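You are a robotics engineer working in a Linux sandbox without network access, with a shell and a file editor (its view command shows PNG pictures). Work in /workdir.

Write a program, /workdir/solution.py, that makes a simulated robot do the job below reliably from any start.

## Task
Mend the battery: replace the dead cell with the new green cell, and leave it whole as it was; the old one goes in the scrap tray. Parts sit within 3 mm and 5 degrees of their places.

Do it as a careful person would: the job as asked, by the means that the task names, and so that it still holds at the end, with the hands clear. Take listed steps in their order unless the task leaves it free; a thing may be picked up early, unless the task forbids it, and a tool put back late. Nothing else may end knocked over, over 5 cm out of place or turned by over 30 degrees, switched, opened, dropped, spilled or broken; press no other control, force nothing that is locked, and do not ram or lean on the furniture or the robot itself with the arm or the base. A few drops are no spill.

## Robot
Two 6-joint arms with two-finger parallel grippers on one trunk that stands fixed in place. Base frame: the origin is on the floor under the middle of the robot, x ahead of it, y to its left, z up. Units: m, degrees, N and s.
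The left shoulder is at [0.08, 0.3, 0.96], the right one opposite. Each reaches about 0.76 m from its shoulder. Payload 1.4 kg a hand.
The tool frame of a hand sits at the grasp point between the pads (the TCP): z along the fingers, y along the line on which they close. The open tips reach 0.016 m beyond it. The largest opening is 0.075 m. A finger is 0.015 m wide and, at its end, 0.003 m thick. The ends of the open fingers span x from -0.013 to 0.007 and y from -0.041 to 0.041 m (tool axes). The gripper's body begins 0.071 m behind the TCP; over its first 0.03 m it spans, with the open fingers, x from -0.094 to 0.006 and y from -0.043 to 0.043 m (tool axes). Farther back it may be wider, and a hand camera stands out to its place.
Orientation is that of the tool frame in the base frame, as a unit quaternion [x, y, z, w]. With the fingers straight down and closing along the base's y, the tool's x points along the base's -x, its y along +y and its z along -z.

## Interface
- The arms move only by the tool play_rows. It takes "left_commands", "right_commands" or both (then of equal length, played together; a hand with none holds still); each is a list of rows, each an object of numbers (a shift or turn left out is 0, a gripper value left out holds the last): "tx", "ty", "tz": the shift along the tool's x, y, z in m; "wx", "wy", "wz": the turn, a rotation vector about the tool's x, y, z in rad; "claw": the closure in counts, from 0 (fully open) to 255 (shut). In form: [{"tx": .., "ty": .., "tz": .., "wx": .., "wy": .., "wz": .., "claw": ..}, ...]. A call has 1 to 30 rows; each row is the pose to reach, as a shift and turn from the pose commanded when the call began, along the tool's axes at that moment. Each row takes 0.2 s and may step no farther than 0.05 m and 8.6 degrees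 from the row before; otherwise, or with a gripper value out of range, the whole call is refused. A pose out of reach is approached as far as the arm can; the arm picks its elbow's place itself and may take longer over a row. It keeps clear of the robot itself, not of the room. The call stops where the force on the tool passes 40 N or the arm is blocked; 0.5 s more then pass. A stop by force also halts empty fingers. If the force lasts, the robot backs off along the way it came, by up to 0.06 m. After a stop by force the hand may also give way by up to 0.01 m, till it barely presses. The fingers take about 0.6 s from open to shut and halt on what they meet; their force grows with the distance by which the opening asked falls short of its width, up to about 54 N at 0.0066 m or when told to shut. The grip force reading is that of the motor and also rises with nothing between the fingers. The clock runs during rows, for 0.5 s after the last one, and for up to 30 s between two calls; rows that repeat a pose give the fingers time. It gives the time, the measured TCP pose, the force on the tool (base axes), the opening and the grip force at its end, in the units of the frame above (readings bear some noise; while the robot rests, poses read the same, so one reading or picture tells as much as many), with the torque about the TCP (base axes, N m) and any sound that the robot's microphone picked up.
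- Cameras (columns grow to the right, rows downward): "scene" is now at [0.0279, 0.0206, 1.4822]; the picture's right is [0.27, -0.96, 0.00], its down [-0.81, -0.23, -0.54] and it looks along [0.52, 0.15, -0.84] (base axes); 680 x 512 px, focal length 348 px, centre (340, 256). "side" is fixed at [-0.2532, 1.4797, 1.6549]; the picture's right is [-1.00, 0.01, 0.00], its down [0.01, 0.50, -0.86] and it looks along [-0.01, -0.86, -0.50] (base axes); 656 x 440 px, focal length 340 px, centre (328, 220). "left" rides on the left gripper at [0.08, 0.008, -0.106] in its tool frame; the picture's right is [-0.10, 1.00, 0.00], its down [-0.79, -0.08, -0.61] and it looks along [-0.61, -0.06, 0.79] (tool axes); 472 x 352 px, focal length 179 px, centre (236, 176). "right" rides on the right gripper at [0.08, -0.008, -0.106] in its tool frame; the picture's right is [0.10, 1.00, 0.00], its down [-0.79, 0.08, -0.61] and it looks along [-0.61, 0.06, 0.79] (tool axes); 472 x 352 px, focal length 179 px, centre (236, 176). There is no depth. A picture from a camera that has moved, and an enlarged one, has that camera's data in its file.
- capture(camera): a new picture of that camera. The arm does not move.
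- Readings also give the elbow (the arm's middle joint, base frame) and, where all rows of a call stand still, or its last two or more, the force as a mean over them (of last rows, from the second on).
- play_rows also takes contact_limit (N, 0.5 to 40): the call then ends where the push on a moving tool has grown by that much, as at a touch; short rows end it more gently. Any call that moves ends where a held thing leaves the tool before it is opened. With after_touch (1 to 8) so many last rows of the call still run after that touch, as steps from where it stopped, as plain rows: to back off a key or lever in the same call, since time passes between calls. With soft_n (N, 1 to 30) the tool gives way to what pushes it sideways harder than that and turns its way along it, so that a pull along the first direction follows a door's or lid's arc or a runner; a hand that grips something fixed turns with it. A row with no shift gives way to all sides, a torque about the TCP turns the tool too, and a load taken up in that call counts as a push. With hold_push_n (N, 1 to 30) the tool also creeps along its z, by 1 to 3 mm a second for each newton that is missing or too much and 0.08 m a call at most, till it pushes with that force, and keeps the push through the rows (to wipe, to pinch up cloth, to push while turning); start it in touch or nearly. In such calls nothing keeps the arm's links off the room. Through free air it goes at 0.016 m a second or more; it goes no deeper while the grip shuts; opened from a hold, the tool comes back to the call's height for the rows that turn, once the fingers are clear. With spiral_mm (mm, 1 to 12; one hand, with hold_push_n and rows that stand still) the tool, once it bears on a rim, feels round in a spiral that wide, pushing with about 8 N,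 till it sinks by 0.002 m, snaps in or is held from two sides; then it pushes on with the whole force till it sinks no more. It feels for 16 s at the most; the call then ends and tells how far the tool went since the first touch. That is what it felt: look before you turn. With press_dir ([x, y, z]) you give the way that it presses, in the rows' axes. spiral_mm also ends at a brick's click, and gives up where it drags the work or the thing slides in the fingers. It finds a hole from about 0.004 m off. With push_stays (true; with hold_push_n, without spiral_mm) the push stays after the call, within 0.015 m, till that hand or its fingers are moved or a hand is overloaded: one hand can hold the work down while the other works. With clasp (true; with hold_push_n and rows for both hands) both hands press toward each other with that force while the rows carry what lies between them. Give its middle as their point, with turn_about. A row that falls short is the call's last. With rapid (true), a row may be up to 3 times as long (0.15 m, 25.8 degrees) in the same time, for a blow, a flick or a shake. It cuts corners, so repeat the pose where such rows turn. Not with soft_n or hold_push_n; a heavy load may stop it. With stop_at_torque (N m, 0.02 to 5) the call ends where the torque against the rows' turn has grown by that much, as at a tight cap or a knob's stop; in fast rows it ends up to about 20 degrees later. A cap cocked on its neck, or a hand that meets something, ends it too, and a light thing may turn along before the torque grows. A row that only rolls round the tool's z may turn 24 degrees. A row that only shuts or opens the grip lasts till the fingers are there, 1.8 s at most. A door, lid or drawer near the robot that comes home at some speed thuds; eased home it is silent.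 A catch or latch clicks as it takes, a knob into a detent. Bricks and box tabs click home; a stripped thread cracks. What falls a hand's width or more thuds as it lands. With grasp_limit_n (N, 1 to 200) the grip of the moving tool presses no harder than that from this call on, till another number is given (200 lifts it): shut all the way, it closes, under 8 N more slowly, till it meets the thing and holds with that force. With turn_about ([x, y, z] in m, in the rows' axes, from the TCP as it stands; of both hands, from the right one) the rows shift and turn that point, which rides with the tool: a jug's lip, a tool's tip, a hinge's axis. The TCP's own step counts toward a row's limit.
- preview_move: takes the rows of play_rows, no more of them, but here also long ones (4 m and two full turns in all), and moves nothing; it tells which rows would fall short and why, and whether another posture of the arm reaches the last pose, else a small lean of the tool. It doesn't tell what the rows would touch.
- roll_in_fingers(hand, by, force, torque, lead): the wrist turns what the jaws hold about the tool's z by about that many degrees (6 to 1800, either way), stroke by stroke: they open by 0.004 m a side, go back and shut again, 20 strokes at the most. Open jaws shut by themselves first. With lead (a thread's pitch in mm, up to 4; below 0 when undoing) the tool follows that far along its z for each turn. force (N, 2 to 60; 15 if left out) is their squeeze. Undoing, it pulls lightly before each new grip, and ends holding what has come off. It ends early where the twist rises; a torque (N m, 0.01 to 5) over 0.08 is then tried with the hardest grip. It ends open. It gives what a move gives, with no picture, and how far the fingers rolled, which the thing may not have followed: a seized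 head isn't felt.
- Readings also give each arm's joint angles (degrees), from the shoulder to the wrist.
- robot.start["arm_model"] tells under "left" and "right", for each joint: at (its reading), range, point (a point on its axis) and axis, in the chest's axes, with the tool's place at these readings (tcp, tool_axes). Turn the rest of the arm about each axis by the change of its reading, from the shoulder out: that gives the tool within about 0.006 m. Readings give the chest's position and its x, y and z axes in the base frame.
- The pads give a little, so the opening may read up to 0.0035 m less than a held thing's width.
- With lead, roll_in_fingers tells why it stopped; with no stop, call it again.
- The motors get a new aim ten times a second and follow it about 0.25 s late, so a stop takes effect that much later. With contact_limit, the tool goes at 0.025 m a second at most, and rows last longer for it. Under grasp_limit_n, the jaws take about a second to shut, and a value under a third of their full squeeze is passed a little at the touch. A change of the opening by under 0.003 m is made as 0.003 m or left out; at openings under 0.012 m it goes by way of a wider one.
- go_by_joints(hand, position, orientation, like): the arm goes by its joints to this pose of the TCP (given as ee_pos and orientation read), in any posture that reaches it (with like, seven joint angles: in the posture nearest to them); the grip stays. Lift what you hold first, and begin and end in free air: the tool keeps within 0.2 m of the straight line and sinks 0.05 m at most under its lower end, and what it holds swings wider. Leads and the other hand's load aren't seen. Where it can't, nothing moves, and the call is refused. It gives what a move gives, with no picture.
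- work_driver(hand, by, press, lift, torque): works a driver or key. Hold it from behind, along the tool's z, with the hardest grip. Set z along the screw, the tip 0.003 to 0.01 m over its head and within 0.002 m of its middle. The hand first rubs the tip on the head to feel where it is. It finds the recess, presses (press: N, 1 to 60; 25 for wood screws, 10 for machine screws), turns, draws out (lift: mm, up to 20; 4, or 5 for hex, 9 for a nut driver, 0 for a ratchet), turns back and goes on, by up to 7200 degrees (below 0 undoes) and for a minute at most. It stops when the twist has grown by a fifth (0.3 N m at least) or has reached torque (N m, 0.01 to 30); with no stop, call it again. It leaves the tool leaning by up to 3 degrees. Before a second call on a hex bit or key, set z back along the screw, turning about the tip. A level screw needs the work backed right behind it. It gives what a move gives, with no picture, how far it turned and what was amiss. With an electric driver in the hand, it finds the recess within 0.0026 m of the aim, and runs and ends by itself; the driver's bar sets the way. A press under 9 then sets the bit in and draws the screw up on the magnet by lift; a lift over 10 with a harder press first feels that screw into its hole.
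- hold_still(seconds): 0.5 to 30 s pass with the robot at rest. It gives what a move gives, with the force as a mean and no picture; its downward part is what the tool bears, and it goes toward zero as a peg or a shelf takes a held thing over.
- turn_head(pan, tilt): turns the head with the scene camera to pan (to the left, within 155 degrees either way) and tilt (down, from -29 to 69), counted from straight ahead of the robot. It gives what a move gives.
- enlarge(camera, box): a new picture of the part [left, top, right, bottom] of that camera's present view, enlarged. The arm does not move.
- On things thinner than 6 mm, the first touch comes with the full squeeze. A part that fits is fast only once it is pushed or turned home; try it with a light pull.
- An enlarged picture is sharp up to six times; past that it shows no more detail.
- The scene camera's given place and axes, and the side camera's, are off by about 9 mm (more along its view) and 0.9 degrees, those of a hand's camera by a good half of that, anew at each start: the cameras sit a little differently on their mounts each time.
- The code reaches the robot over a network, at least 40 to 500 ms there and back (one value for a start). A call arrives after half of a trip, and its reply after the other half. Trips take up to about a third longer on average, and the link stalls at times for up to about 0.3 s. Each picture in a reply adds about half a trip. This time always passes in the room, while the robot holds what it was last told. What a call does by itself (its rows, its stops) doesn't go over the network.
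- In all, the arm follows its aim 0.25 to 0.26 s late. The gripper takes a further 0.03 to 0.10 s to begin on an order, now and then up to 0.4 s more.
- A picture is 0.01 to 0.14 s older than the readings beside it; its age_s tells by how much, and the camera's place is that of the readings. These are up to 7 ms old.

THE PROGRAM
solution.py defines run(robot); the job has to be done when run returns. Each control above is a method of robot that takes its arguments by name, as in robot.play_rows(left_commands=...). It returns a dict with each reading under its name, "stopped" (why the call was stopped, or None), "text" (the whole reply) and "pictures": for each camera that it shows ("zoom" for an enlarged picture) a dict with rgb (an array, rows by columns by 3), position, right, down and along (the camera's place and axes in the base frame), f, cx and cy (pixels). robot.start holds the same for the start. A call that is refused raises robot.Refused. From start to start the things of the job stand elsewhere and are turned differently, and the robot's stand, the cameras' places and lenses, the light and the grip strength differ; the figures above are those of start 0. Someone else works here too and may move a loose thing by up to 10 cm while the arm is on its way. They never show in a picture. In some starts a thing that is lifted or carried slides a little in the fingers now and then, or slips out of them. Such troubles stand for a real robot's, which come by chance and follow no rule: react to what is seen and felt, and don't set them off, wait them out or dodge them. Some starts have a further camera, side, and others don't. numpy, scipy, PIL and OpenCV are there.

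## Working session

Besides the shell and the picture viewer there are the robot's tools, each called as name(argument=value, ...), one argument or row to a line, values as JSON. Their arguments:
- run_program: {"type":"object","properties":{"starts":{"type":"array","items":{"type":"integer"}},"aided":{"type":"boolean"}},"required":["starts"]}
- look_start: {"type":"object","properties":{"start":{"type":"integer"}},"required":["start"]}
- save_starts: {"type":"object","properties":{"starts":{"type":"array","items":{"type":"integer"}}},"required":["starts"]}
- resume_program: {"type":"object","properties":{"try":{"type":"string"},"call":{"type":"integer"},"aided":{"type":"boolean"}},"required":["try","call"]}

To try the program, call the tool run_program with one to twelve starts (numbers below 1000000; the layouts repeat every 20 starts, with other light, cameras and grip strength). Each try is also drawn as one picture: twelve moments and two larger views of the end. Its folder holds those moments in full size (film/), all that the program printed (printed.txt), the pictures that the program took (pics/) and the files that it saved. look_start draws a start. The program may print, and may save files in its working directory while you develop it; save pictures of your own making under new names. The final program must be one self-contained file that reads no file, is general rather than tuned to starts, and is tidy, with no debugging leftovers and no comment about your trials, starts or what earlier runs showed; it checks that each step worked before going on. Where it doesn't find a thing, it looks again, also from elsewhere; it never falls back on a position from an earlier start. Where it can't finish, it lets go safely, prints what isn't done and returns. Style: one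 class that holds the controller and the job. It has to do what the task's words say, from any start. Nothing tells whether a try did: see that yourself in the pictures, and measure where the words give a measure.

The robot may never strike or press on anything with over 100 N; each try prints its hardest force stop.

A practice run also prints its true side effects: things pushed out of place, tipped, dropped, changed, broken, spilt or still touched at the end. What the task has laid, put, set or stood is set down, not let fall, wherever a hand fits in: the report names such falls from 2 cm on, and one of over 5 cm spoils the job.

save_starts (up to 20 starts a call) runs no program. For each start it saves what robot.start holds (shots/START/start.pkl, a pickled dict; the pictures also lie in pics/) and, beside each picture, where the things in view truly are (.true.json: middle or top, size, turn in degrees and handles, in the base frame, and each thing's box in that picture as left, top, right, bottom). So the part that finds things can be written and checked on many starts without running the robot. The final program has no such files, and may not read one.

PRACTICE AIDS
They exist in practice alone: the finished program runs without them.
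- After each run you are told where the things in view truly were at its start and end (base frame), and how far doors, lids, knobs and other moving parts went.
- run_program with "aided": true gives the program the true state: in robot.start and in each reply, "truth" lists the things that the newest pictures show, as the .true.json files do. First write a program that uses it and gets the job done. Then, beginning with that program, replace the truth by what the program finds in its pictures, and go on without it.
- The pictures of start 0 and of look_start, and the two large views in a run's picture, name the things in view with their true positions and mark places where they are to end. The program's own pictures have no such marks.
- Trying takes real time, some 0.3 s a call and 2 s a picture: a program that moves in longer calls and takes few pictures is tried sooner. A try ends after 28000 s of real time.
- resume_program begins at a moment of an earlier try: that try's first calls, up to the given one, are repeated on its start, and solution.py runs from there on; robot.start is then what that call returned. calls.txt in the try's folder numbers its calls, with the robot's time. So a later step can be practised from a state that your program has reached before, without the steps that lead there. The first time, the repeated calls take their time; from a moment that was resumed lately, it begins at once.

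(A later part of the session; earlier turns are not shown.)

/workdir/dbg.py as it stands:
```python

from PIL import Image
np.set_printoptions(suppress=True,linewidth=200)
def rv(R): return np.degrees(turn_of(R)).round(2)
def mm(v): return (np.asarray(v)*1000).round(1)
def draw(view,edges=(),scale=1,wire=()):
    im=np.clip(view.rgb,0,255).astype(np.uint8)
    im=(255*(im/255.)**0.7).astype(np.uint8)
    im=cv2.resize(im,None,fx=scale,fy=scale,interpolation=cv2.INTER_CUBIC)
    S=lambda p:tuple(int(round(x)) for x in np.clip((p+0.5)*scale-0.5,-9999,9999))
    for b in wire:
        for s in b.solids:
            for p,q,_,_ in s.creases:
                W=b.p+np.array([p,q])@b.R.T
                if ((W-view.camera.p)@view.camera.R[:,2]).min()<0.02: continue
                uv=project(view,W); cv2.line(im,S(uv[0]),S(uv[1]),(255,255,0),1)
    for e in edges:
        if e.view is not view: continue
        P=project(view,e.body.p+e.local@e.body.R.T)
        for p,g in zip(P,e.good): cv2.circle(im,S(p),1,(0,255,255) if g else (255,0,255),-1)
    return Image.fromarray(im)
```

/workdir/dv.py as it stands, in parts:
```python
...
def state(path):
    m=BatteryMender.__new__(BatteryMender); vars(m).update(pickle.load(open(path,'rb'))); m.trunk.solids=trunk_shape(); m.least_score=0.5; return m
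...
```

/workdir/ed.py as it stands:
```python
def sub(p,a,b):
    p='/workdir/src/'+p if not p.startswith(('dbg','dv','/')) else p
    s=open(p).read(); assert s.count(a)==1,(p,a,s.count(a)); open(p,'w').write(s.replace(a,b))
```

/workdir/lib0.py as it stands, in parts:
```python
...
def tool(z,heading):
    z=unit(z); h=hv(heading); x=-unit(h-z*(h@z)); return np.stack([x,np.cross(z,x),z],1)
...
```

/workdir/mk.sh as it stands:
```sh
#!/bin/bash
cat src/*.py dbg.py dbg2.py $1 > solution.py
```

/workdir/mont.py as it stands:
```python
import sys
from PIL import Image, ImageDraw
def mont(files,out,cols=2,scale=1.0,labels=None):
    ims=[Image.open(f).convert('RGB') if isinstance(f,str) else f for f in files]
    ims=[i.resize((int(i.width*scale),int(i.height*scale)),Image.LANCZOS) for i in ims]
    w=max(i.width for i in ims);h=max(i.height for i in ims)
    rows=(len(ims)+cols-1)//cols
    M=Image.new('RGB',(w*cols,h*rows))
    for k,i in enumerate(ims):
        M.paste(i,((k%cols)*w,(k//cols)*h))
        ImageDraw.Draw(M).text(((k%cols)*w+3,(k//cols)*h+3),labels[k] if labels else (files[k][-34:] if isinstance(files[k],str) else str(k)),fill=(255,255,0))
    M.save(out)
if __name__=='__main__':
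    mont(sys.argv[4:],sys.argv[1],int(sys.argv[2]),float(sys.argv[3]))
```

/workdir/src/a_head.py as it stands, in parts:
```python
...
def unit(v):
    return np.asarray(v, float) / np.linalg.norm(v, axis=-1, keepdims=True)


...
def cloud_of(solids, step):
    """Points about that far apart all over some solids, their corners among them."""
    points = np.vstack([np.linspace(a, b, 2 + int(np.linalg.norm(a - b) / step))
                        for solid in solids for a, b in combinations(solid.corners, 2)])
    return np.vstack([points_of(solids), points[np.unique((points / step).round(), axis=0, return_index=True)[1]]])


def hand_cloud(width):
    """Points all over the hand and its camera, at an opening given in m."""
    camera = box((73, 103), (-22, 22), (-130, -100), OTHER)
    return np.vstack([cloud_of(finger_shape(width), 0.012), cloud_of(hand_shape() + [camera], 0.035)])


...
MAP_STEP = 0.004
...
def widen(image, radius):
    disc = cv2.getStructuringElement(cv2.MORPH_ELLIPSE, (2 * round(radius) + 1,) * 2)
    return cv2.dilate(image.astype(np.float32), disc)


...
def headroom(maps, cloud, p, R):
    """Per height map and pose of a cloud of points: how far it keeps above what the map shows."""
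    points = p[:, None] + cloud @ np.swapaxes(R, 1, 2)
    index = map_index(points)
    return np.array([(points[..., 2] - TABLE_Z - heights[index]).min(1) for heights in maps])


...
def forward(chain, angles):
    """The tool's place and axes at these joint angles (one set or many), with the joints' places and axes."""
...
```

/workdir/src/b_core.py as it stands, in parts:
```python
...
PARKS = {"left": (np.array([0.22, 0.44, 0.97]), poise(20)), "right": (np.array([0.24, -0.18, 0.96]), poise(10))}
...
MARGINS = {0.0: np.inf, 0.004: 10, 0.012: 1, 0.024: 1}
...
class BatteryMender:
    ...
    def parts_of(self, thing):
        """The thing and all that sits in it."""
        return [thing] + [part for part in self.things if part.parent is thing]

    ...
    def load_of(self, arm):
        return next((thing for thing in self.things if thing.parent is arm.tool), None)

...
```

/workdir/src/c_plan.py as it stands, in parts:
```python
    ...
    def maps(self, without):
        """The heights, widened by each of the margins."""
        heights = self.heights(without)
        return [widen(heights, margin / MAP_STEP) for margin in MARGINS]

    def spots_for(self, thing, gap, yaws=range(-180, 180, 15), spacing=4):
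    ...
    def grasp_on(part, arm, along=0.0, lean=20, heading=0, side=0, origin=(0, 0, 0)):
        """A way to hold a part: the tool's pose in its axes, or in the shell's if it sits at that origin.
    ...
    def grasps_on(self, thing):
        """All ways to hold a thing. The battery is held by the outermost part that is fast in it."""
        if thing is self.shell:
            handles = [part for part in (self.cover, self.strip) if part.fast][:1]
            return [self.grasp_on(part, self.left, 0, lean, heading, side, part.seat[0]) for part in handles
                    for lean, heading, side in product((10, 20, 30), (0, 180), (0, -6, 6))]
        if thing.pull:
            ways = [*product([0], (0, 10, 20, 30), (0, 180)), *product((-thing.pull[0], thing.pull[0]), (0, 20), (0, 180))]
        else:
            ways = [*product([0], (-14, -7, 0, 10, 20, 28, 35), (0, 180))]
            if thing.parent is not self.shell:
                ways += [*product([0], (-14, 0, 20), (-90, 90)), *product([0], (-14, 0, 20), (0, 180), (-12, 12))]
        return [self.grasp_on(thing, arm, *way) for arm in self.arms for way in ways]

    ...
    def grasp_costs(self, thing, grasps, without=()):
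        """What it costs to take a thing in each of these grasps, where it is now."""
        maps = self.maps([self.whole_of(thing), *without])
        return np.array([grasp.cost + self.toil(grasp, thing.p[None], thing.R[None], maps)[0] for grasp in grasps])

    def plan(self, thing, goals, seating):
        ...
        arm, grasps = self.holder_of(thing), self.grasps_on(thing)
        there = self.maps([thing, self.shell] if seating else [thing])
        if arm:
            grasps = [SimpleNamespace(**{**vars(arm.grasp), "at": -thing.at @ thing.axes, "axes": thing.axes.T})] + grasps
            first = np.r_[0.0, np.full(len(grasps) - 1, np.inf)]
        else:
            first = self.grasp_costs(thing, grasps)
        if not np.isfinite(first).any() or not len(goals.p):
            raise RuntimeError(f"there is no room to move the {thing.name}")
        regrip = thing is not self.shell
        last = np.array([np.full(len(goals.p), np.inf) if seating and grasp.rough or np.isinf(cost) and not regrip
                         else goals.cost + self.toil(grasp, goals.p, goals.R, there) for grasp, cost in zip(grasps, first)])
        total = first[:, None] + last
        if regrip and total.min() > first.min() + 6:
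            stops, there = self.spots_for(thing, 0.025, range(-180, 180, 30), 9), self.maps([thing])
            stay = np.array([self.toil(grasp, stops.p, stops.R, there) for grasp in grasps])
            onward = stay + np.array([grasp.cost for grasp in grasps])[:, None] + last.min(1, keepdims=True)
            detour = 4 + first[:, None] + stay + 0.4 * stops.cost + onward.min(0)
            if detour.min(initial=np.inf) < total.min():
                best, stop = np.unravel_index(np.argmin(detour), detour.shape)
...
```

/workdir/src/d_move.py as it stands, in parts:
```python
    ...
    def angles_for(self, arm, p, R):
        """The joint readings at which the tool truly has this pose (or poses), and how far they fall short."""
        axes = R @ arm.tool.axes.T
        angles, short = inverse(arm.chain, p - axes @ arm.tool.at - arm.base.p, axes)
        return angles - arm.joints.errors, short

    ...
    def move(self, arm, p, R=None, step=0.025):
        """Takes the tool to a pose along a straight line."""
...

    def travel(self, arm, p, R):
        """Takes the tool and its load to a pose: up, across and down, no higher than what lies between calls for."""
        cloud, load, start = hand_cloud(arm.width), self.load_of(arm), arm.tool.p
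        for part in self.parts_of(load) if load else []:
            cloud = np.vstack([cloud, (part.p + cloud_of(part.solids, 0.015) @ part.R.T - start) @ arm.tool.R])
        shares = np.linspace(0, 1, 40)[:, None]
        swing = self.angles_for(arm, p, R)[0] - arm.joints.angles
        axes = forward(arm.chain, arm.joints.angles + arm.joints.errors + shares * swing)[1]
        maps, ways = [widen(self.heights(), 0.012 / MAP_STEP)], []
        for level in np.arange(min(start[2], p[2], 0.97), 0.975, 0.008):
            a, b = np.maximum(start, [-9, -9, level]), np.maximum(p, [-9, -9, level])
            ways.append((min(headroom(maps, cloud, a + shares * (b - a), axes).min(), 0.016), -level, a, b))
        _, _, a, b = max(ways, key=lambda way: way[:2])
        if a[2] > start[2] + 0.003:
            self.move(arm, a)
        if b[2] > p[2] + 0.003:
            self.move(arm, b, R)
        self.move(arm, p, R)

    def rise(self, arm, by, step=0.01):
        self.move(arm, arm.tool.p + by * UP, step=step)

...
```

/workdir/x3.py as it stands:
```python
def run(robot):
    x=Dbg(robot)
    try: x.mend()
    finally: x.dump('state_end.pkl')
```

```bash
cd /workdir && python - <<'E'
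from ed import sub
sub('c_plan.py','''        """The heights, widened by each of the margins."""
        heights = self.heights(without)
        return [widen(heights, margin / MAP_STEP) for margin in MARGINS]
''','''        """The heights, widened by each of the margins; fingertips may brush the bare bench."""
        heights = self.heights(without)
        return [widen(np.where(heights > 0, heights, -0.004), margin / MAP_STEP) for margin in MARGINS]
''')
s=open('src/d_move.py').read()
a=s.index('    def travel(self'); b=s.index('    def rise(self')
s=s[:a]+'''    def travel(self, arm, p, R):
        """Takes the tool and its load to a pose: up, across and down, by the shortest and lowest way that is clear."""
        for point, axes in self.way_to(arm, p, R):
            self.move(arm, point, axes)

'''+s[b:]
open('src/d_move.py','w').write(s)
s=open('src/c_plan.py').read()
s+='''
    def way_to(self, arm, p, R):
        """The poses through which to take the tool and its load to this one. The way may bend toward the shoulder."""
        cloud, load, start = hand_cloud(arm.width), self.load_of(arm), arm.tool.p
        for part in self.parts_of(load) if load else []:
            cloud = np.vstack([cloud, (part.p + cloud_of(part.solids, 0.015) @ part.R.T - start) @ arm.tool.R])
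        swing = self.angles_for(arm, p, R)[0] - arm.joints.angles
        axes = forward(arm.chain, arm.joints.angles + arm.joints.errors + np.linspace(0, 1, 41)[:, None] * swing)[1]
        levels = np.arange(min(start[2], p[2], 0.97), 0.975, 0.008)

        def above(point, axes_there):
            points = np.c_[np.tile(point[:2], (len(levels), 1)), np.maximum(levels, point[2])]
            reached = self.angles_for(arm, points, np.tile(axes_there, (len(levels), 1, 1)))[1] < 0.003
            return points[np.maximum.accumulate(np.arange(len(levels)) * reached)]

        inward = unit((arm.chain.points[0] - (start + p) / 2) * [1, 1, 0])
        maps, ways = [widen(self.heights(), 0.012 / MAP_STEP)], []
        for (level, a, b), bend in product(zip(levels, above(start, arm.tool.R), above(p, R)), (0, 0.06, 0.12)):
            middle = np.maximum((a + b) / 2 + bend * inward, [-9, -9, level])
            points = np.vstack([np.linspace(a, middle, 21), np.linspace(middle, b, 21)[1:]])
            crowding = np.maximum(0.016 - headroom(maps, cloud, points, axes), 0).sum()
            ways.append((20 * crowding + level + bend, a, middle, b))
        short = self.angles_for(arm, np.array([way[2] for way in ways]), np.tile(axes[20], (len(ways), 1, 1)))[1]
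        _, a, middle, b = ways[np.argmin([way[0] for way in ways] + 1000 * short)]
        poses = [(a, arm.tool.R, a - start), (middle, axes[20], middle - (a + b) / 2), (b, R, b - p)]
        return [(point, axes_there) for point, axes_there, aside in poses if np.linalg.norm(aside) > 0.003] + [(p, R)]
'''
open('src/c_plan.py','w').write(s)
sub('c_plan.py','''                ways += [*product([0], (-14, 0, 20), (-90, 90)), *product([0], (-14, 0, 20), (0, 180), (-12, 12))]
''','''                leans = (-14, 0, 20)
                ways += [*product([0], leans, (-90, 90)), *product((-0.021, 0, 0.021), leans, (0, 180), (-12, 0, 12))]
''')
sub('c_plan.py','''            raise RuntimeError(f"there is no room to move the {thing.name}")
''','''            raise RuntimeError(f"there is no room to move the {thing.name}")
        worthy = [i for i, grasp in enumerate(grasps) if not grasp.rough or first[i] < first.min() + 1]
        grasps, first = [grasps[i] for i in worthy], first[worthy]
''')
E
cat > t18.py <<'E'
from dv import *
for s in (10,18):
    m=state(f'runs/021_start{s}/state_end.pkl'); t=time.time()
    print(mm(m.left.tool.p),[mm(p).tolist() for p,R in m.way_to(m.left,*PARKS['left'])],time.time()-t)
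m=state('runs/021_start14/state_end.pkl'); c=m.new_cell; t=time.time()
G=m.grasps_on(c); k=m.grasp_costs(c,G); print(len(G),[(mm(g.at).tolist(),x.round(1)) for g,x in zip(G,k) if x<99],time.time()-t)
m=state('runs/021_start14/state.pkl'); c=m.new_cell
G=m.grasps_on(c); k=m.grasp_costs(c,G); print([(mm(g.at).tolist(),x.round(1)) for g,x in zip(G,k) if x<99])
E
python t18.py; grep -B8 -A12 -m1 FAIL runs/021_start17/log.txt | cut -c1-220;  grep -B8 -A12 -m1 FAIL runs/021_start15/log.txt | cut -c1-220
```

```text
[527.9 227.7 820.5] [[527.9, 227.7, 956.5], [373.9, 333.9, 972.5], [220.0, 440.0, 970.0]] 0.060442209243774414
[587.9 187.9 810.4] [[587.9, 187.9, 914.4], [404.0, 313.9, 970.4], [220.0, 440.0, 970.0]] 0.05638289451599121
148 [] 1.1259968280792236
[([-2.9, 0.0, 11.6], np.float64(4.9)), ([0.0, 2.9, 11.6], np.float64(17.9)), ([-23.9, 0.0, 11.6], np.float64(7.9)), ([-2.9, 0.0, 11.6], np.float64(4.9))]
[135 154.2]   fit47 r12 battery:0.76(277/364,125/180) cover:0.07(0/119,0/23) clamp strip:0.85(84/96,6/7) new cell:0.75(30/40,12/21) scrap tray:0.77(61/80,30/34)
[135 154.2]   fit48 r4 battery:0.76(277/362,127/180) clamp strip:0.85(85/97,6/7) new cell:0.75(30/40,12/21) scrap tray:0.76(61/81,30/34)
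[135 154.2]   fit49 r12 battery:0.76(277/364,125/180) clamp strip:0.85(84/96,6/7) new cell:0.75(30/40,12/21) scrap tray:0.77(61/80,30/34)
[135 154.2]      in hand clamp strip [-0.6  0.5  1.4] [0.65 0.69 0.  ]
[135 154.2]      off seat clamp strip [[4.8, 0.9, 35.5], [4.6, -2.4, 44.0]]
[135 154.2]    MISSING ['cover']
[135 154.2]      in hand clamp strip [-0.6  0.5  1.4] [0.65 0.69 0.  ]
[135 154.2]      off seat clamp strip [[4.8, 0.9, 35.5], [4.6, -2.4, 44.0]]
[135 154.2] FAIL in pull_off the cover is not where it should be
[135 154.2] RECOVER
[136 157.7]        play left 2 [] p [481.  196.6 825.3] F [0.6, -0.5, -0.9] w 0.0126
[136 157.7] find cover
[139 157.7]   fit50 r12 battery:0.49(144/333,65/90)
[139 157.7]   fit51 r12 battery:0.61(489/797,188/329)
[139 157.7]   fit52 r12 battery:0.61(490/794,188/328)
[141 157.7]   fit53 r12 cover:0.49(41/55,1/15)
[142 157.7]   fit54 r12 cover:0.66(46/50,0/4)
[143 157.7]   fit55 r12 cover:0.26(6/42,2/27)
[144 157.7]   fit56 r12 cover:0.18(5/59,3/24)
[148 157.7]   fit57 r12 cover:0.98(112/112,22/22)
[150 157.7]   fit58 r12 cover:0.96(60/60,11/11)
[227 251.6] put_in clamp strip
[227 251.6] plan clamp strip left lean 20   -> [496.4 210.5 766.6] -80 tilt 0 True 0.4s
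[227 251.6] clasp clamp strip
[228 254.3]        play left 2 [] p [495.7 210.3 817. ] F [0.4, -0.4, -2.1] w 0.0319
[229 260.9]        play left 30 [] p [397.5 314.3 820.1] F [1.0, -0.2, -0.8] w 0.0319
[232 260.9]   fit79 r4 clamp strip:0.30(80/198,0/14)
[232 260.9]   fit80 r12 clamp strip:0.39(135/202,0/14)
[232 260.9]    MISSING ['clamp strip']
[232 260.9] FAIL in clasp the clamp strip is not where it should be
[232 260.9] FAIL in put_in the clamp strip is not where it should be
[232 260.9] RECOVER
[232 260.9] find clamp strip
[234 260.9]   fit81 r12 clamp strip:0.94(130/136,13/13)
[234 260.9]    state [('battery', [501.0, 211.1, 740.1], -80.1), ('cover', [523.6, 480.1, 740.0], -75.2), ('clamp strip', [418.5, 263.6, 740.0], -74.3), ('dead cell', [620.6, -66.2, 754.4], -44.9), ('scrap tray', [632.8,
[234 260.9] put_in clamp strip
[234 260.9] plan clamp strip left lean 20   -> [496.5 210.4 766.6] -80 tilt 0 True 0.6s
[234 260.9] clasp clamp strip
[235 264.2]        play left 2 [] p [397.5 314.4 820.1] F [1.1, 0.4, -0.6] w 0.0319
[236 265.4]        play left 3 [] p [415.6 268.1 817.4] F [-1.6, 0.8, -0.2] w 0.0319
[239 265.4]   fit82 r4 clamp strip:0.95(190/199,14/14)
[239 265.4]   fit83 r12 clamp strip:0.96(194/199,14/14)
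```

```bash
cd /workdir && cat > t18.py <<'E'
from dv import *
m=state('runs/021_start14/state_end.pkl'); c=m.new_cell; t=time.time()
W=list(product((-0.024,0),(-35,-28,-21,-14,0,20,35),(0,180,90,-90),(-24,-12,0,12,24)))
G=[m.grasp_on(c,m.left,*w) for w in W]
for wo in ([],[m.shell]):
    k=m.grasp_costs(c,G,wo); print([(w,float(x.round(1))) for w,x in zip(W,k) if x<99])
m.clutter[:]=0
k=m.grasp_costs(c,G); print([(w,float(x.round(1))) for w,x in zip(W,k) if x<99])
E
python t18.py
```

```text
[]
[((-0.024, -21, 180, 24), 19.2)]
[((-0.024, -35, 90, 0), 22.6), ((-0.024, -35, 90, 12), 22.6), ((-0.024, -28, 90, 0), 20.8), ((-0.024, -28, 90, 12), 20.8), ((-0.024, -21, 180, 0), 19.2), ((-0.024, -21, 90, 0), 19.2), ((-0.024, -14, 180, 0), 7.9)]
```

```bash
cd /workdir && python - <<'E'
from ed import sub
sub('c_plan.py','''                ways += [*product([0], leans, (-90, 90)), *product((-0.021, 0, 0.021), leans, (0, 180), (-12, 0, 12))]
''','''                ways += [*product([0], leans, (-90, 90)), *product([0], leans, (0, 180), (-12, 12)),
                         *product((-0.022, 0.022), leans, (0, 180))]
''')
E
./mk.sh x3.py; rm -rf runs/00[2-9]_* runs/01[0-7]_*; df -h . | tail -1
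```

```text
/dev/vda        252G  3.8G   78G   5% /
```

run_program(
  starts=[4,10,18,34,8,11,12,0],
)

```text
start 4: the program ran to its end; ended at 380 s after 288 calls; force stops 0; side effects: none; picture: runs/022_start4/film.png
truly, at the start (base frame, m): battery shell middle [0.509, 0.28, 0.755], turned -26.0 degrees; green cell middle [0.42, 0.152, 0.749], turned -10.0 degrees; black battery cover middle [0.496, 0.287, 0.766], turned -26.0 degrees; scrap tray top [0.499, 0.03, 0.744], turned 108.0 degrees; red controller card middle [0.294, 0.431, 0.786], turned -45.0 degrees; cradle middle [0.334, 0.228, 0.747], turned -45.0 degrees; blue bumper middle [0.212, 0.334, 0.747], turned -45.0 degrees; white dust filter middle [0.253, 0.472, 0.79], turned -45.0 degrees; red bumper middle [0.18, 0.366, 0.747], turned -45.0 degrees; scrap tray middle [0.499, 0.03, 0.752], turned 108.0 degrees; fan rack middle [0.253, 0.472, 0.75], turned -45.0 degrees; yellow bumper middle [0.147, 0.399, 0.747], turned -45.0 degrees; case fan middle [0.215, 0.511, 0.781], turned -45.0 degrees; green bumper middle [0.115, 0.431, 0.747], turned -45.0 degrees
truly, at the end (base frame, m): battery shell middle [0.517, 0.283, 0.755], turned -26.0 degrees; green cell middle [0.501, 0.285, 0.757], turned -26.0 degrees; black battery cover middle [0.504, 0.289, 0.766], turned -26.0 degrees; dead cell middle [0.5, 0.032, 0.753], turned -72.0 degrees; scrap tray top [0.499, 0.03, 0.744], turned 108.0 degrees; red controller card middle [0.294, 0.431, 0.786], turned -45.0 degrees; white dust filter middle [0.253, 0.472, 0.79], turned -45.0 degrees; case fan middle [0.215, 0.511, 0.781], turned -45.0 degrees; fan rack middle [0.253, 0.472, 0.75], turned -45.0 degrees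; red bumper middle [0.18, 0.366, 0.747], turned -45.0 degrees; yellow bumper middle [0.147, 0.399, 0.747], turned -45.0 degrees; blue bumper middle [0.212, 0.334, 0.747], turned -45.0 degrees; green bumper middle [0.115, 0.431, 0.747], turned -45.0 degrees; cradle middle [0.334, 0.228, 0.747], turned -45.0 degrees; drive store base middle [0.066, 0.631, 0.814], turned -45.0 degrees; top bar middle [0.144, 0.709, 0.753], turned -45.0 degrees
Trouble: the cover is not where it should be
The battery is mended, and the dead cell is in the scrap tray.

start 10: the program ran to its end; ended at 531 s after 344 calls; force stops 0; side effects: none; picture: runs/022_start10/film.png
truly, at the start (base frame, m): battery shell middle [0.507, 0.261, 0.755], turned -35.0 degrees; green cell middle [0.438, 0.086, 0.749], turned 63.0 degrees; black battery cover middle [0.494, 0.27, 0.766], turned -35.0 degrees; scrap tray top [0.622, 0.024, 0.744], turned -2.0 degrees; red controller card middle [0.294, 0.431, 0.786], turned -45.0 degrees; white dust filter middle [0.253, 0.472, 0.79], turned -45.0 degrees; blue bumper middle [0.212, 0.334, 0.747], turned -45.0 degrees; cradle middle [0.334, 0.228, 0.747], turned -45.0 degrees; red bumper middle [0.18, 0.366, 0.747], turned -45.0 degrees; case fan middle [0.215, 0.511, 0.781], turned -45.0 degrees; fan rack middle [0.253, 0.472, 0.75], turned -45.0 degrees; yellow bumper middle [0.147, 0.399, 0.747], turned -45.0 degrees; green bumper middle [0.115, 0.431, 0.747], turned -45.0 degrees; scrap tray middle [0.622, 0.024, 0.752], turned -2.0 degrees
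truly, at the end (base frame, m): battery shell middle [0.507, 0.261, 0.755], turned -35.0 degrees; green cell middle [0.492, 0.265, 0.757], turned -35.0 degrees; black battery cover middle [0.495, 0.269, 0.766], turned -35.0 degrees; dead cell middle [0.629, 0.022, 0.753], turned -16.0 degrees; scrap tray top [0.622, 0.024, 0.744], turned -2.0 degrees; red controller card middle [0.294, 0.431, 0.786], turned -45.0 degrees; white dust filter middle [0.253, 0.472, 0.79], turned -45.0 degrees; case fan middle [0.215, 0.511, 0.781], turned -45.0 degrees; fan rack middle [0.253, 0.472, 0.75], turned -45.0 degrees; yellow bumper middle [0.147, 0.399, 0.747], turned -45.0 degrees; red bumper middle [0.18, 0.366, 0.747], turned -45.0 degrees; green bumper middle [0.115, 0.431, 0.747], turned -45.0 degrees; blue bumper middle [0.212, 0.334, 0.747], turned -45.0 degrees; cradle middle [0.334, 0.228, 0.747], turned -45.0 degrees; drive store base middle [0.066, 0.631, 0.814], turned -45.0 degrees; top bar middle [0.144, 0.709, 0.753], turned -45.0 degrees
The battery is mended, and the dead cell is in the scrap tray.

start 18: the program ran to its end; ended at 418 s after 298 calls; force stops 0; side effects: none; picture: runs/022_start18/film.png
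truly, at the start (base frame, m): battery shell middle [0.516, 0.221, 0.755], turned -55.0 degrees; green cell middle [0.416, 0.089, 0.749], turned 4.0 degrees; black battery cover middle [0.507, 0.234, 0.766], turned -55.0 degrees; scrap tray top [0.628, -0.072, 0.744], turned -45.0 degrees; cradle middle [0.334, 0.228, 0.747], turned -45.0 degrees; red controller card middle [0.294, 0.431, 0.786], turned -45.0 degrees; blue bumper middle [0.212, 0.334, 0.747], turned -45.0 degrees; red bumper middle [0.18, 0.366, 0.747], turned -45.0 degrees; white dust filter middle [0.253, 0.472, 0.79], turned -45.0 degrees; yellow bumper middle [0.147, 0.399, 0.747], turned -45.0 degrees; fan rack middle [0.253, 0.472, 0.75], turned -45.0 degrees; case fan middle [0.215, 0.511, 0.781], turned -45.0 degrees; green bumper middle [0.115, 0.431, 0.747], turned -45.0 degrees; scrap tray middle [0.628, -0.072, 0.752], turned -45.0 degrees; leaflet middle [0.721, 0.358, 0.873], turned -58.0 degrees
truly, at the end (base frame, m): battery shell middle [0.526, 0.217, 0.755], turned -54.0 degrees; black battery cover middle [0.517, 0.229, 0.766], turned -54.0 degrees; dead cell middle [0.632, -0.074, 0.753], turned -30.0 degrees; scrap tray top [0.628, -0.072, 0.744], turned -45.0 degrees; red controller card middle [0.294, 0.431, 0.786], turned -45.0 degrees; white dust filter middle [0.253, 0.472, 0.79], turned -45.0 degrees; case fan middle [0.215, 0.511, 0.781], turned -45.0 degrees; fan rack middle [0.253, 0.472, 0.75], turned -45.0 degrees; red bumper middle [0.18, 0.366, 0.747], turned -45.0 degrees; yellow bumper middle [0.147, 0.399, 0.747], turned -45.0 degrees; blue bumper middle [0.212, 0.334, 0.747], turned -45.0 degrees; green bumper middle [0.115, 0.431, 0.747], turned -45.0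 degrees; cradle middle [0.334, 0.228, 0.747], turned -45.0 degrees; drive store base middle [0.066, 0.631, 0.814], turned -45.0 degrees; top bar middle [0.144, 0.709, 0.753], turned -45.0 degrees; leaflet middle [0.281, 0.846, 0.873], turned -45.0 degrees
The battery is mended, and the dead cell is in the scrap tray.

start 34: the program ran to its end; ended at 390 s after 312 calls; force stops 0; side effects: none; picture: runs/022_start34/film.png
truly, at the start (base frame, m): battery shell middle [0.39, 0.313, 0.755], turned -32.0 degrees; green cell middle [0.202, 0.307, 0.749], turned -138.0 degrees; black battery cover middle [0.378, 0.321, 0.766], turned -32.0 degrees; scrap tray top [0.538, 0.153, 0.744], turned -133.0 degrees; red controller card middle [0.224, 0.431, 0.786], turned -45.0 degrees; white dust filter middle [0.182, 0.472, 0.79], turned -45.0 degrees; cradle middle [0.264, 0.228, 0.747], turned -45.0 degrees; case fan middle [0.144, 0.511, 0.781], turned -45.0 degrees; fan rack middle [0.182, 0.472, 0.75], turned -45.0 degrees; blue bumper middle [0.141, 0.334, 0.747], turned -45.0 degrees; red bumper middle [0.109, 0.366, 0.747], turned -45.0 degrees; yellow bumper middle [0.076, 0.399, 0.747], turned -45.0 degrees; scrap tray middle [0.538, 0.153, 0.752], turned -133.0 degrees; green bumper middle [0.044, 0.431, 0.747], turned -45.0 degrees; top bar middle [0.073, 0.709, 0.753], turned -45.0 degrees; drive store base middle [-0.005, 0.631, 0.814], turned -45.0 degrees
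truly, at the end (base frame, m): battery shell middle [0.392, 0.311, 0.755], turned -32.0 degrees; black battery cover middle [0.379, 0.319, 0.766], turned -32.0 degrees; dead cell middle [0.538, 0.153, 0.753], turned 47.0 degrees; scrap tray top [0.538, 0.153, 0.744], turned -133.0 degrees; red controller card middle [0.224, 0.431, 0.786], turned -45.0 degrees; white dust filter middle [0.182, 0.472, 0.79], turned -45.0 degrees; case fan middle [0.144, 0.511, 0.781], turned -45.0 degrees; fan rack middle [0.182, 0.472, 0.75], turned -45.0 degrees; red bumper middle [0.109, 0.366, 0.747], turned -45.0 degrees; yellow bumper middle [0.076, 0.399, 0.747], turned -45.0 degrees; green bumper middle [0.044, 0.431, 0.747], turned -45.0 degrees; cradle middle [0.264, 0.228, 0.747], turned -45.0 degrees; drive store base middle [-0.005, 0.631, 0.814], turned -45.0 degrees; top bar middle [0.073, 0.709, 0.753], turned -45.0 degrees; leaflet middle [0.21, 0.846, 0.873], turned -45.0 degrees
The battery is mended, and the dead cell is in the scrap tray.

start 8: the program ran to its end; ended at 452 s after 320 calls; force stops 0; side effects: none; picture: runs/022_start8/film.png
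truly, at the start (base frame, m): battery shell middle [0.579, 0.296, 0.755], turned -39.0 degrees; green cell middle [0.437, 0.161, 0.749], turned -140.0 degrees; black battery cover middle [0.568, 0.306, 0.766], turned -39.0 degrees; scrap tray top [0.633, 0.06, 0.744], turned -95.0 degrees; blue bumper middle [0.247, 0.369, 0.747], turned -45.0 degrees; cradle middle [0.37, 0.264, 0.747], turned -45.0 degrees; red bumper middle [0.215, 0.402, 0.747], turned -45.0 degrees; red controller card middle [0.33, 0.467, 0.786], turned -45.0 degrees; yellow bumper middle [0.182, 0.434, 0.747], turned -45.0 degrees; white dust filter middle [0.289, 0.508, 0.79], turned -45.0 degrees; green bumper middle [0.15, 0.467, 0.747], turned -45.0 degrees; fan rack middle [0.289, 0.508, 0.75], turned -45.0 degrees; case fan middle [0.25, 0.546, 0.781], turned -45.0 degrees; scrap tray middle [0.633, 0.06, 0.752], turned -95.0 degrees
truly, at the end (base frame, m): battery shell middle [0.576, 0.302, 0.755], turned -39.0 degrees; black battery cover middle [0.564, 0.311, 0.766], turned -39.0 degrees; dead cell middle [0.637, 0.073, 0.753], turned 130.0 degrees; scrap tray top [0.633, 0.06, 0.744], turned -95.0 degrees; white dust filter middle [0.289, 0.508, 0.79], turned -45.0 degrees; red controller card middle [0.33, 0.467, 0.786], turned -45.0 degrees; case fan middle [0.25, 0.546, 0.781], turned -45.0 degrees; yellow bumper middle [0.182, 0.434, 0.747], turned -45.0 degrees; red bumper middle [0.215, 0.402, 0.747], turned -45.0 degrees; green bumper middle [0.15, 0.467, 0.747], turned -45.0 degrees; blue bumper middle [0.247, 0.369, 0.747], turned -45.0 degrees; fan rack middle [0.289, 0.508, 0.75], turned -45.0 degrees; cradle middle [0.37, 0.264, 0.747], turned -45.0 degrees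; drive store base middle [0.101, 0.667, 0.814], turned -45.0 degrees; top bar middle [0.179, 0.745, 0.753], turned -45.0 degrees
Trouble: the battery is not where it should be
Trouble: the new cell is not where it should be
Trouble: the cover does not sit in its place
The battery is mended, and the dead cell is in the scrap tray.

start 11: the program ran to its end; ended at 673 s after 546 calls; force stops 0; side effects: none; picture: runs/022_start11/film.png
truly, at the start (base frame, m): battery shell middle [0.577, 0.253, 0.755], turned -53.0 degrees; green cell middle [0.421, 0.158, 0.749], turned -71.0 degrees; black battery cover middle [0.568, 0.265, 0.766], turned -53.0 degrees; scrap tray top [0.55, 0.103, 0.744], turned 46.0 degrees; cradle middle [0.334, 0.299, 0.747], turned -45.0 degrees; blue bumper middle [0.212, 0.404, 0.747], turned -45.0 degrees; red controller card middle [0.294, 0.502, 0.786], turned -45.0 degrees; red bumper middle [0.18, 0.437, 0.747], turned -45.0 degrees; scrap tray middle [0.55, 0.103, 0.752], turned 46.0 degrees; white dust filter middle [0.253, 0.543, 0.79], turned -45.0 degrees; yellow bumper middle [0.147, 0.47, 0.747], turned -45.0 degrees; fan rack middle [0.253, 0.543, 0.75], turned -45.0 degrees; green bumper middle [0.115, 0.502, 0.747], turned -45.0 degrees; case fan middle [0.215, 0.581, 0.781], turned -45.0 degrees
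truly, at the end (base frame, m): battery shell middle [0.582, 0.254, 0.755], turned -53.0 degrees; green cell middle [0.569, 0.263, 0.757], turned -53.0 degrees; black battery cover middle [0.573, 0.266, 0.766], turned -53.0 degrees; dead cell middle [0.551, 0.102, 0.753], turned -165.0 degrees; scrap tray top [0.55, 0.103, 0.744], turned 46.0 degrees; red controller card middle [0.294, 0.502, 0.786], turned -45.0 degrees; white dust filter middle [0.253, 0.543, 0.79], turned -45.0 degrees; red bumper middle [0.18, 0.437, 0.747], turned -45.0 degrees; blue bumper middle [0.212, 0.404, 0.747], turned -45.0 degrees; yellow bumper middle [0.147, 0.47, 0.747], turned -45.0 degrees; case fan middle [0.215, 0.581, 0.781], turned -45.0 degrees; green bumper middle [0.115, 0.502, 0.747], turned -45.0 degrees; fan rack middle [0.253, 0.543, 0.75], turned -45.0 degrees; cradle middle [0.334, 0.299, 0.747], turned -45.0 degrees; drive store base middle [0.066, 0.702, 0.814], turned -45.0 degrees; top bar middle [0.144, 0.78, 0.753], turned -45.0 degrees
Trouble: the battery is not where it should be
Trouble: the cover does not go home
Trouble: the cover does not go home
Trouble: the cover does not go home
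Trouble: the cover does not go home
The battery is mended, and the dead cell is in the scrap tray.

start 12: the program ran to its end; ended at 389 s after 266 calls; force stops 0; side effects: none; picture: runs/022_start12/film.png
truly, at the start (base frame, m): battery shell middle [0.463, 0.17, 0.755], turned -29.0 degrees; green cell middle [0.442, 0.027, 0.749], turned -130.0 degrees; black battery cover middle [0.45, 0.177, 0.766], turned -29.0 degrees; scrap tray top [0.593, -0.107, 0.744], turned -45.0 degrees; cradle middle [0.299, 0.193, 0.747], turned -45.0 degrees; red controller card middle [0.259, 0.396, 0.786], turned -45.0 degrees; blue bumper middle [0.177, 0.298, 0.747], turned -45.0 degrees; white dust filter middle [0.218, 0.437, 0.79], turned -45.0 degrees; red bumper middle [0.144, 0.331, 0.747], turned -45.0 degrees; leaflet middle [0.615, 0.333, 0.873], turned -40.0 degrees; fan rack middle [0.218, 0.437, 0.75], turned -45.0 degrees; scrap tray middle [0.593, -0.107, 0.752], turned -45.0 degrees; yellow bumper middle [0.112, 0.363, 0.747], turned -45.0 degrees; case fan middle [0.18, 0.475, 0.781], turned -45.0 degrees; green bumper middle [0.079, 0.396, 0.747], turned -45.0 degrees; black knurled nut middle [0.018, 0.441, 0.748], turned -45.0 degrees
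truly, at the end (base frame, m): battery shell middle [0.459, 0.17, 0.755], turned -29.0 degrees; green cell middle [0.444, 0.172, 0.757], turned -29.0 degrees; black battery cover middle [0.446, 0.177, 0.766], turned -29.0 degrees; dead cell middle [0.598, -0.11, 0.753], turned -45.0 degrees; scrap tray top [0.593, -0.108, 0.744], turned -45.0 degrees; red controller card middle [0.259, 0.396, 0.786], turned -45.0 degrees; white dust filter middle [0.218, 0.437, 0.79], turned -45.0 degrees; case fan middle [0.18, 0.475, 0.781], turned -45.0 degrees; fan rack middle [0.218, 0.437, 0.75], turned -45.0 degrees; red bumper middle [0.144, 0.331, 0.747], turned -45.0 degrees; yellow bumper middle [0.112, 0.363, 0.747], turned -45.0 degrees; blue bumper middle [0.177, 0.298, 0.747], turned -45.0 degrees; green bumper middle [0.079, 0.396, 0.747], turned -45.0 degrees; black knurled nut middle [0.018, 0.441, 0.748], turned -45.0 degrees; drive store base middle [0.03, 0.596, 0.814], turned -45.0 degrees; cradle middle [0.299, 0.193, 0.747], turned -45.0 degrees
The battery is mended, and the dead cell is in the scrap tray.

start 0: the program ran to its end; ended at 488 s after 307 calls; force stops 0; side effects: none; picture: runs/022_start0/film.png
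truly, at the start (base frame, m): battery shell middle [0.487, 0.237, 0.755], turned -25.0 degrees; green cell middle [0.381, 0.15, 0.749], turned 66.0 degrees; black battery cover middle [0.473, 0.244, 0.766], turned -25.0 degrees; scrap tray top [0.64, 0.035, 0.744], turned 90.0 degrees; red controller card middle [0.294, 0.431, 0.786], turned -45.0 degrees; blue bumper middle [0.212, 0.334, 0.747], turned -45.0 degrees; cradle middle [0.334, 0.228, 0.747], turned -45.0 degrees; white dust filter middle [0.253, 0.472, 0.79], turned -45.0 degrees; red bumper middle [0.18, 0.366, 0.747], turned -45.0 degrees; yellow bumper middle [0.147, 0.399, 0.747], turned -45.0 degrees; fan rack middle [0.253, 0.472, 0.75], turned -45.0 degrees; case fan middle [0.215, 0.511, 0.781], turned -45.0 degrees; green bumper middle [0.115, 0.431, 0.747], turned -45.0 degrees; black knurled nut middle [0.053, 0.476, 0.748], turned -45.0 degrees; scrap tray middle [0.64, 0.035, 0.752], turned 90.0 degrees; drive store base middle [0.066, 0.631, 0.814], turned -45.0 degrees
truly, at the end (base frame, m): battery shell middle [0.492, 0.239, 0.755], turned -25.0 degrees; green cell middle [0.476, 0.242, 0.757], turned -25.0 degrees; black battery cover middle [0.478, 0.246, 0.766], turned -25.0 degrees; dead cell middle [0.643, 0.05, 0.753], turned -45.0 degrees; scrap tray top [0.64, 0.035, 0.744], turned 90.0 degrees; white dust filter middle [0.253, 0.472, 0.79], turned -45.0 degrees; red controller card middle [0.294, 0.431, 0.786], turned -45.0 degrees; case fan middle [0.215, 0.511, 0.781], turned -45.0 degrees; fan rack middle [0.253, 0.472, 0.75], turned -45.0 degrees; yellow bumper middle [0.147, 0.399, 0.747], turned -45.0 degrees; red bumper middle [0.18, 0.366, 0.747], turned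 -45.0 degrees; green bumper middle [0.115, 0.431, 0.747], turned -45.0 degrees; blue bumper middle [0.212, 0.334, 0.747], turned -45.0 degrees; black knurled nut middle [0.053, 0.476, 0.748], turned -45.0 degrees; drive store base middle [0.066, 0.631, 0.814], turned -45.0 degrees; cradle middle [0.334, 0.228, 0.747], turned -45.0 degrees
Trouble: the new cell is not where it should be
The battery is mended, and the dead cell is in the scrap tray.
```

```bash
cd /workdir; awk '/put_in cover/{f=1} f' runs/022_start11/log.txt | grep -v "fit[0-9]* r4" | sed -n 14,62p | cut -c1-170; echo ...; grep -B22 "== step done" runs/022_start11/log.txt | grep -v "fit[0-9]* r4" | awk '/snap/{c++} c>=2' | head -8 | cut -c1-170; echo == 8; grep -B16 -A14 "does not sit" runs/022_start8/log.txt | grep -v "fit[0-9]* r4" | cut -c1-170
```

```text
[278 321.8]      in hand cover [-0.6 -0.1 -0.3] [ 0.63  0.29 -0.2 ]
[278 321.8] plan cover left lean 20   -> [505.7 301.3 748. ] -90 tilt 0 True 0.2s
[279 325.9]        play left 7 [] p [461.2 529.5 949.9] F [-1.4, 0.2, -1.6] w 0.0491
[280 329.2]        play left 13 [] p [425.8 401.1 951.1] F [1.2, 1.2, -0.2] w 0.0491
[281 332.5]        play left 13 [] p [497.4 308.4 950.5] F [-0.8, 0.5, -0.4] w 0.0491
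[282 334.4]        play left 6 [] p [504.3 301.1 812.2] F [-0.3, -0.2, 0.2] w 0.0491
[285 334.4]   fit105 r12 cover:0.77(194/268,47/55) battery:0.62(202/296,56/132)
[285 334.4]      in hand cover [-0.5 -0.1 -0.3] [ 0.43  0.35 -0.21]
[285 334.4]      off seat cover [[-0.3, -0.4, 41.1], [-0.3, 0.1, 41.1]]
[285 334.4] seat cover
[286 337.6]        play left 5 [] p [504.4 301.8 780.4] F [-0.5, -0.4, 0.0] w 0.0491
[289 337.6]   fit107 r12 cover:0.83(180/219,50/58) battery:0.76(82/89,7/14)
[289 337.6]      in hand cover [-0.6 -0.1 -0.3] [ 0.32  0.32 -0.22]
[289 337.6]      off seat cover [[-2.8, 0.4, 8.7], [-2.8, 0.9, 8.7]]
[290 339.9]        play left 1 [] p [503.2 300.4 777.6] F [1.9, 2.2, -0.8] w 0.0491
[293 339.9]   fit109 r12 cover:0.82(178/220,48/57) battery:0.81(81/87,8/13)
[293 339.9]      in hand cover [-0.5 -0.1 -0.2] [ 0.28  0.36 -0.23]
[293 339.9]      off seat cover [[-2.0, -0.7, 5.6], [-2.0, -1.3, 5.3]]
[294 342.2]        play left 1 [] p [503.7 298.  780.8] F [3.4, -0.2, -1.2] w 0.0491
[297 342.2]   fit111 r12 cover:0.82(178/219,48/58) battery:0.82(83/88,9/14)
[297 342.2]      in hand cover [-0.6 -0.1 -0.2] [ 0.23  0.34 -0.23]
[297 342.2]      off seat cover [[0.7, 0.7, 8.8], [0.7, -1.0, 8.2]]
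[298 344.8]        play left 2 [] p [504.1 298.2 779.8] F [-0.5, -0.7, -1.2] w 0.0491
[299 346.2]        play left 4 [] p [504.9 298.8 776.8] F [-2.3, 0.2, 5.4] w 0.0491
[300 347.8]        play left 4 [] p [504.3 298.7 772.8] F [-1.7, 0.3, 13.2] w 0.0491
[301 350.0]        play left 8 ['hold_push_n', 'press_dir'] p [503.8 298.8 772. ] F [-0.7, 0.3, 19.5] w 0.0491
[302 352.3]        play left 8 ['hold_push_n', 'press_dir'] p [502.3 298.5 768.8] F [-2.3, 0.9, 29.0] w 0.0491
[302 352.3] seat cover
[303 353.4]        play left 2 [] p [504.5 299.3 772.7] F [-1.7, 0.1, 13.1] w 0.0491
[306 353.4]   fit113 r12 cover:0.80(181/225,50/63) battery:0.68(78/88,5/14)
[306 353.4]      in hand cover [-2.  -0.1 -0.5] [ 0.2   1.81 -0.23]
[306 353.4]      off seat cover [[0.8, 1.9, 5.1], [0.7, 1.2, -1.7]]
[307 355.7]        play left 1 [] p [505.2 299.3 775.1] F [2.4, -1.6, 4.1] w 0.0491
[310 355.7]   fit115 r12 cover:0.78(177/223,46/62) battery:0.75(80/88,7/14)
[310 355.7]      in hand cover [-2.8 -0.  -0.5] [ 0.16  3.19 -0.27]
[310 355.7]      off seat cover [[1.1, 1.8, 6.8], [1.0, 0.6, -0.3]]
[311 358.0]        play left 1 [] p [505.7 300.4 779.5] F [-2.3, -0.3, 0.5] w 0.0491
[314 358.0]   fit117 r12 cover:0.81(185/229,54/67) battery:0.82(83/88,9/14)
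[314 358.0]      in hand cover [-2.3 -0.  -0.6] [ 0.21  3.18 -0.26]
[314 358.0]      off seat cover [[0.3, 1.5, 6.3], [0.3, 2.0, 9.3]]
[315 360.2]        play left 1 [] p [505.4 299.2 779.5] F [2.1, 1.9, -0.4] w 0.0491
[318 360.2]   fit119 r12 cover:0.83(186/224,56/67) battery:0.82(83/88,9/14)
[318 360.2]      in hand cover [-1.  -0.  -0.6] [ 0.17  3.07 -0.22]
[318 360.2]      off seat cover [[-0.2, 1.2, 6.3], [-0.2, 1.4, 9.0]]
[319 362.5]        play left 1 [] p [503.2 298.1 779.7] F [3.0, -1.2, -0.8] w 0.0491
[322 362.5]   fit121 r12 cover:0.83(186/224,55/65) battery:0.81(82/87,8/13)
[322 362.5]      in hand cover [-0.5 -0.  -0.7] [ 0.15  3.1  -0.18]
[322 362.5]      off seat cover [[-0.1, -1.4, 7.6], [-0.1, -1.9, 8.9]]
[323 364.8]        play left 1 [] p [503.9 298.7 780.2] F [0.1, 0.4, -0.6] w 0.0491
...
[620 630.8]    !! None snap
[620 633.0]        play left 8 ['hold_push_n', 'press_dir'] p [509.  298.1 765.6] F [-1.7, 2.2, 19.6] w 0.0491
[621 634.3]        play left 2 [] p [511.6 298.1 757.5] F [0.8, 1.2, 6.4] w 0.0749
[622 636.2]        play left 6 [] p [511.8 298.6 806. ] F [0.3, 0.2, -0.6] w 0.0749
[625 636.2]   fit229 r12 cover:0.87(228/254,50/61) battery:0.83(305/342,55/74)
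[625 636.2]      off seat cover [[0.0, -0.7, 0.6], [0.0, -0.5, 0.2]]
[625 636.2] == step done True
--
== 8
[338 399.8]      off seat cover [[1.1, -0.3, 10.8], [1.1, -1.3, 9.2]]
[339 402.2]        play left 1 [] p [565.  236.  796.3] F [-3.1, 0.3, -0.8] w 0.0494
[342 402.2]   fit131 r12 cover:0.79(159/187,21/30) battery:0.77(75/83,7/13)
[342 402.2]      in hand cover [-0.5  0.1 15.5] [-0.09 -4.58  0.32]
[342 402.2]      off seat cover [[-0.7, 0.1, 8.9], [-0.7, 0.4, 8.3]]
[343 404.8]        play left 2 [] p [565.  236.5 793.8] F [1.4, -2.5, 3.7] w 0.0494
[344 406.1]        play left 3 [] p [564.8 236.4 791.9] F [-4.0, -0.5, 5.6] w 0.0496
[345 407.6]        play left 4 [] p [564.6 236.  786.8] F [2.3, 0.1, 12.4] w 0.0494
[346 407.6]    !! None snap
[346 409.9]        play left 8 ['hold_push_n', 'press_dir'] p [564.  235.6 784.2] F [1.4, 0.9, 20.2] w 0.0494
[347 412.1]        play left 2 [] p [564.8 235.9 787.6] F [-0.6, 0.5, 0.6] w 0.075
[348 414.0]        play left 6 [] p [567.5 235.  823.2] F [1.0, -0.2, -0.6] w 0.075
[351 414.0]   fit133 r12 cover:0.90(208/237,43/44) battery:0.89(286/321,52/57)
[351 414.0]      off seat cover [[-2.8, -0.5, 0.3], [-2.8, -0.6, 0.4]]
[351 414.0] FAIL in put_in the cover does not sit in its place
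[351 414.0] RECOVER
[351 414.0]    state [('battery', [565.8, 233.7, 740.0], -98.6), ('dead cell', [642.9, 69.6, 753.2], 129.1), ('scrap tray', [638.7, 56.8, 740.0], 85.4)]
[351 414.0] put_in cover
[351 414.0] == step done True
[351 414.0]    state [('battery', [565.8, 233.7, 740.0], -98.6), ('dead cell', [642.9, 69.6, 753.2], 129.1), ('scrap tray', [638.7, 56.8, 740.0], 85.4)]
[351 414.0] plan battery left lean 20   -> [574. 306. 740.] -39 tilt 0 True 0.3s
[351 414.0] clasp battery
[352 416.9]        play left 2 [] p [567.1 235.1 823.2] F [1.3, 0.3, -0.8] w 0.075
[353 417.9]        play left 1 [] p [566.3 235.9 833.4] F [-2.8, 0.7, -1.0] w 0.075
[356 417.9]   fit135 r12 battery:0.87(295/323,44/54)
[357 420.9]        play left 2 [] p [565.1 233.  796.5] F [-2.9, 0.7, -0.5] w 0.075
[360 420.9]   fit137 r12 battery:0.87(275/302,48/58)
```

```bash
cd /workdir && awk '/put_in cover/{f=1} f' runs/022_start11/log.txt | grep -v "fit[0-9]* r4" | grep -B7 "hold_push" | grep "off seat\|hold_push\|snap" | cut -c1-140 | awk '!/hold_push/ || !h {print} {h=/hold_push/}' | head -50; python mont.py v/a.png 2 0.8 runs/022_start11/fit111_0.jpg runs/022_start11/fit111_1.jpg runs/022_start11/fit113_0.jpg runs/022_start11/fit113_1.jpg
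```

```text
[297 342.2]      off seat cover [[0.7, 0.7, 8.8], [0.7, -1.0, 8.2]]
[301 350.0]        play left 8 ['hold_push_n', 'press_dir'] p [503.8 298.8 772. ] F [-0.7, 0.3, 19.5] w 0.0491
[326 364.8]      off seat cover [[-0.2, -1.0, 8.9], [-0.2, 0.1, 8.6]]
[330 372.4]        play left 8 ['hold_push_n', 'press_dir'] p [505.  299.1 774.7] F [-1.5, 0.2, 20.1] w 0.0491
[355 387.1]      off seat cover [[0.5, -0.1, 7.6], [0.5, -1.6, 8.0]]
[359 394.8]        play left 8 ['hold_push_n', 'press_dir'] p [503.9 299.9 771.2] F [0.0, 0.7, 21.6] w 0.0491
[376 407.9]      off seat cover [[-0.5, -0.0, 7.7], [-0.5, -0.1, 7.8]]
[380 415.4]        play left 8 ['hold_push_n', 'press_dir'] p [504.  298.3 770.7] F [-2.0, 0.6, 19.8] w 0.0491
[401 426.9]      off seat cover [[-0.1, 1.0, 8.5], [-0.1, 0.9, 9.6]]
[405 434.4]        play left 8 ['hold_push_n', 'press_dir'] p [506.2 297.6 770.1] F [-1.7, 0.8, 18.6] w 0.0491
[426 446.7]      off seat cover [[-0.3, 0.2, 8.4], [-0.3, -0.9, 8.6]]
[430 454.2]        play left 8 ['hold_push_n', 'press_dir'] p [507.9 297.1 772.4] F [0.8, 2.2, 19.0] w 0.0491
[478 508.4]      off seat cover [[-0.6, 0.4, 6.9], [-0.6, 0.6, 7.4]]
[482 515.9]        play left 8 ['hold_push_n', 'press_dir'] p [506.7 299.1 771.5] F [-3.6, 0.7, 21.1] w 0.0491
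[495 523.7]      off seat cover [[-0.8, 0.6, 6.2], [-0.8, 0.3, 5.4]]
[499 530.9]        play left 8 ['hold_push_n', 'press_dir'] p [507.  297.8 771.1] F [0.4, 1.7, 18.8] w 0.0491
[512 538.7]      off seat cover [[-0.2, 0.5, 6.6], [-0.2, 0.0, 4.2]]
[516 545.9]        play left 8 ['hold_push_n', 'press_dir'] p [508.1 298.  773.4] F [-1.3, 0.9, 19.1] w 0.0491
[537 561.4]      off seat cover [[0.2, -0.1, 6.5], [0.2, -0.9, 8.3]]
[541 568.8]        play left 8 ['hold_push_n', 'press_dir'] p [508.8 297.7 772.9] F [-1.7, 2.2, 18.7] w 0.0491
[566 582.9]      off seat cover [[0.6, -1.2, 7.6], [0.6, -1.6, 7.2]]
[570 590.5]        play left 8 ['hold_push_n', 'press_dir'] p [507.7 298.1 769.6] F [-0.1, 1.9, 19.6] w 0.0491
[595 604.9]      off seat cover [[0.1, 0.8, 10.0], [0.1, 0.5, 11.5]]
[599 612.5]        play left 8 ['hold_push_n', 'press_dir'] p [508.6 296.1 768.9] F [-4.4, 2.1, 20.2] w 0.0491
[616 625.8]      off seat cover [[-0.5, 0.6, 8.4], [-0.5, 0.0, 8.3]]
[620 630.8]    !! None snap
[620 633.0]        play left 8 ['hold_push_n', 'press_dir'] p [509.  298.1 765.6] F [-1.7, 2.2, 19.6] w 0.0491
```

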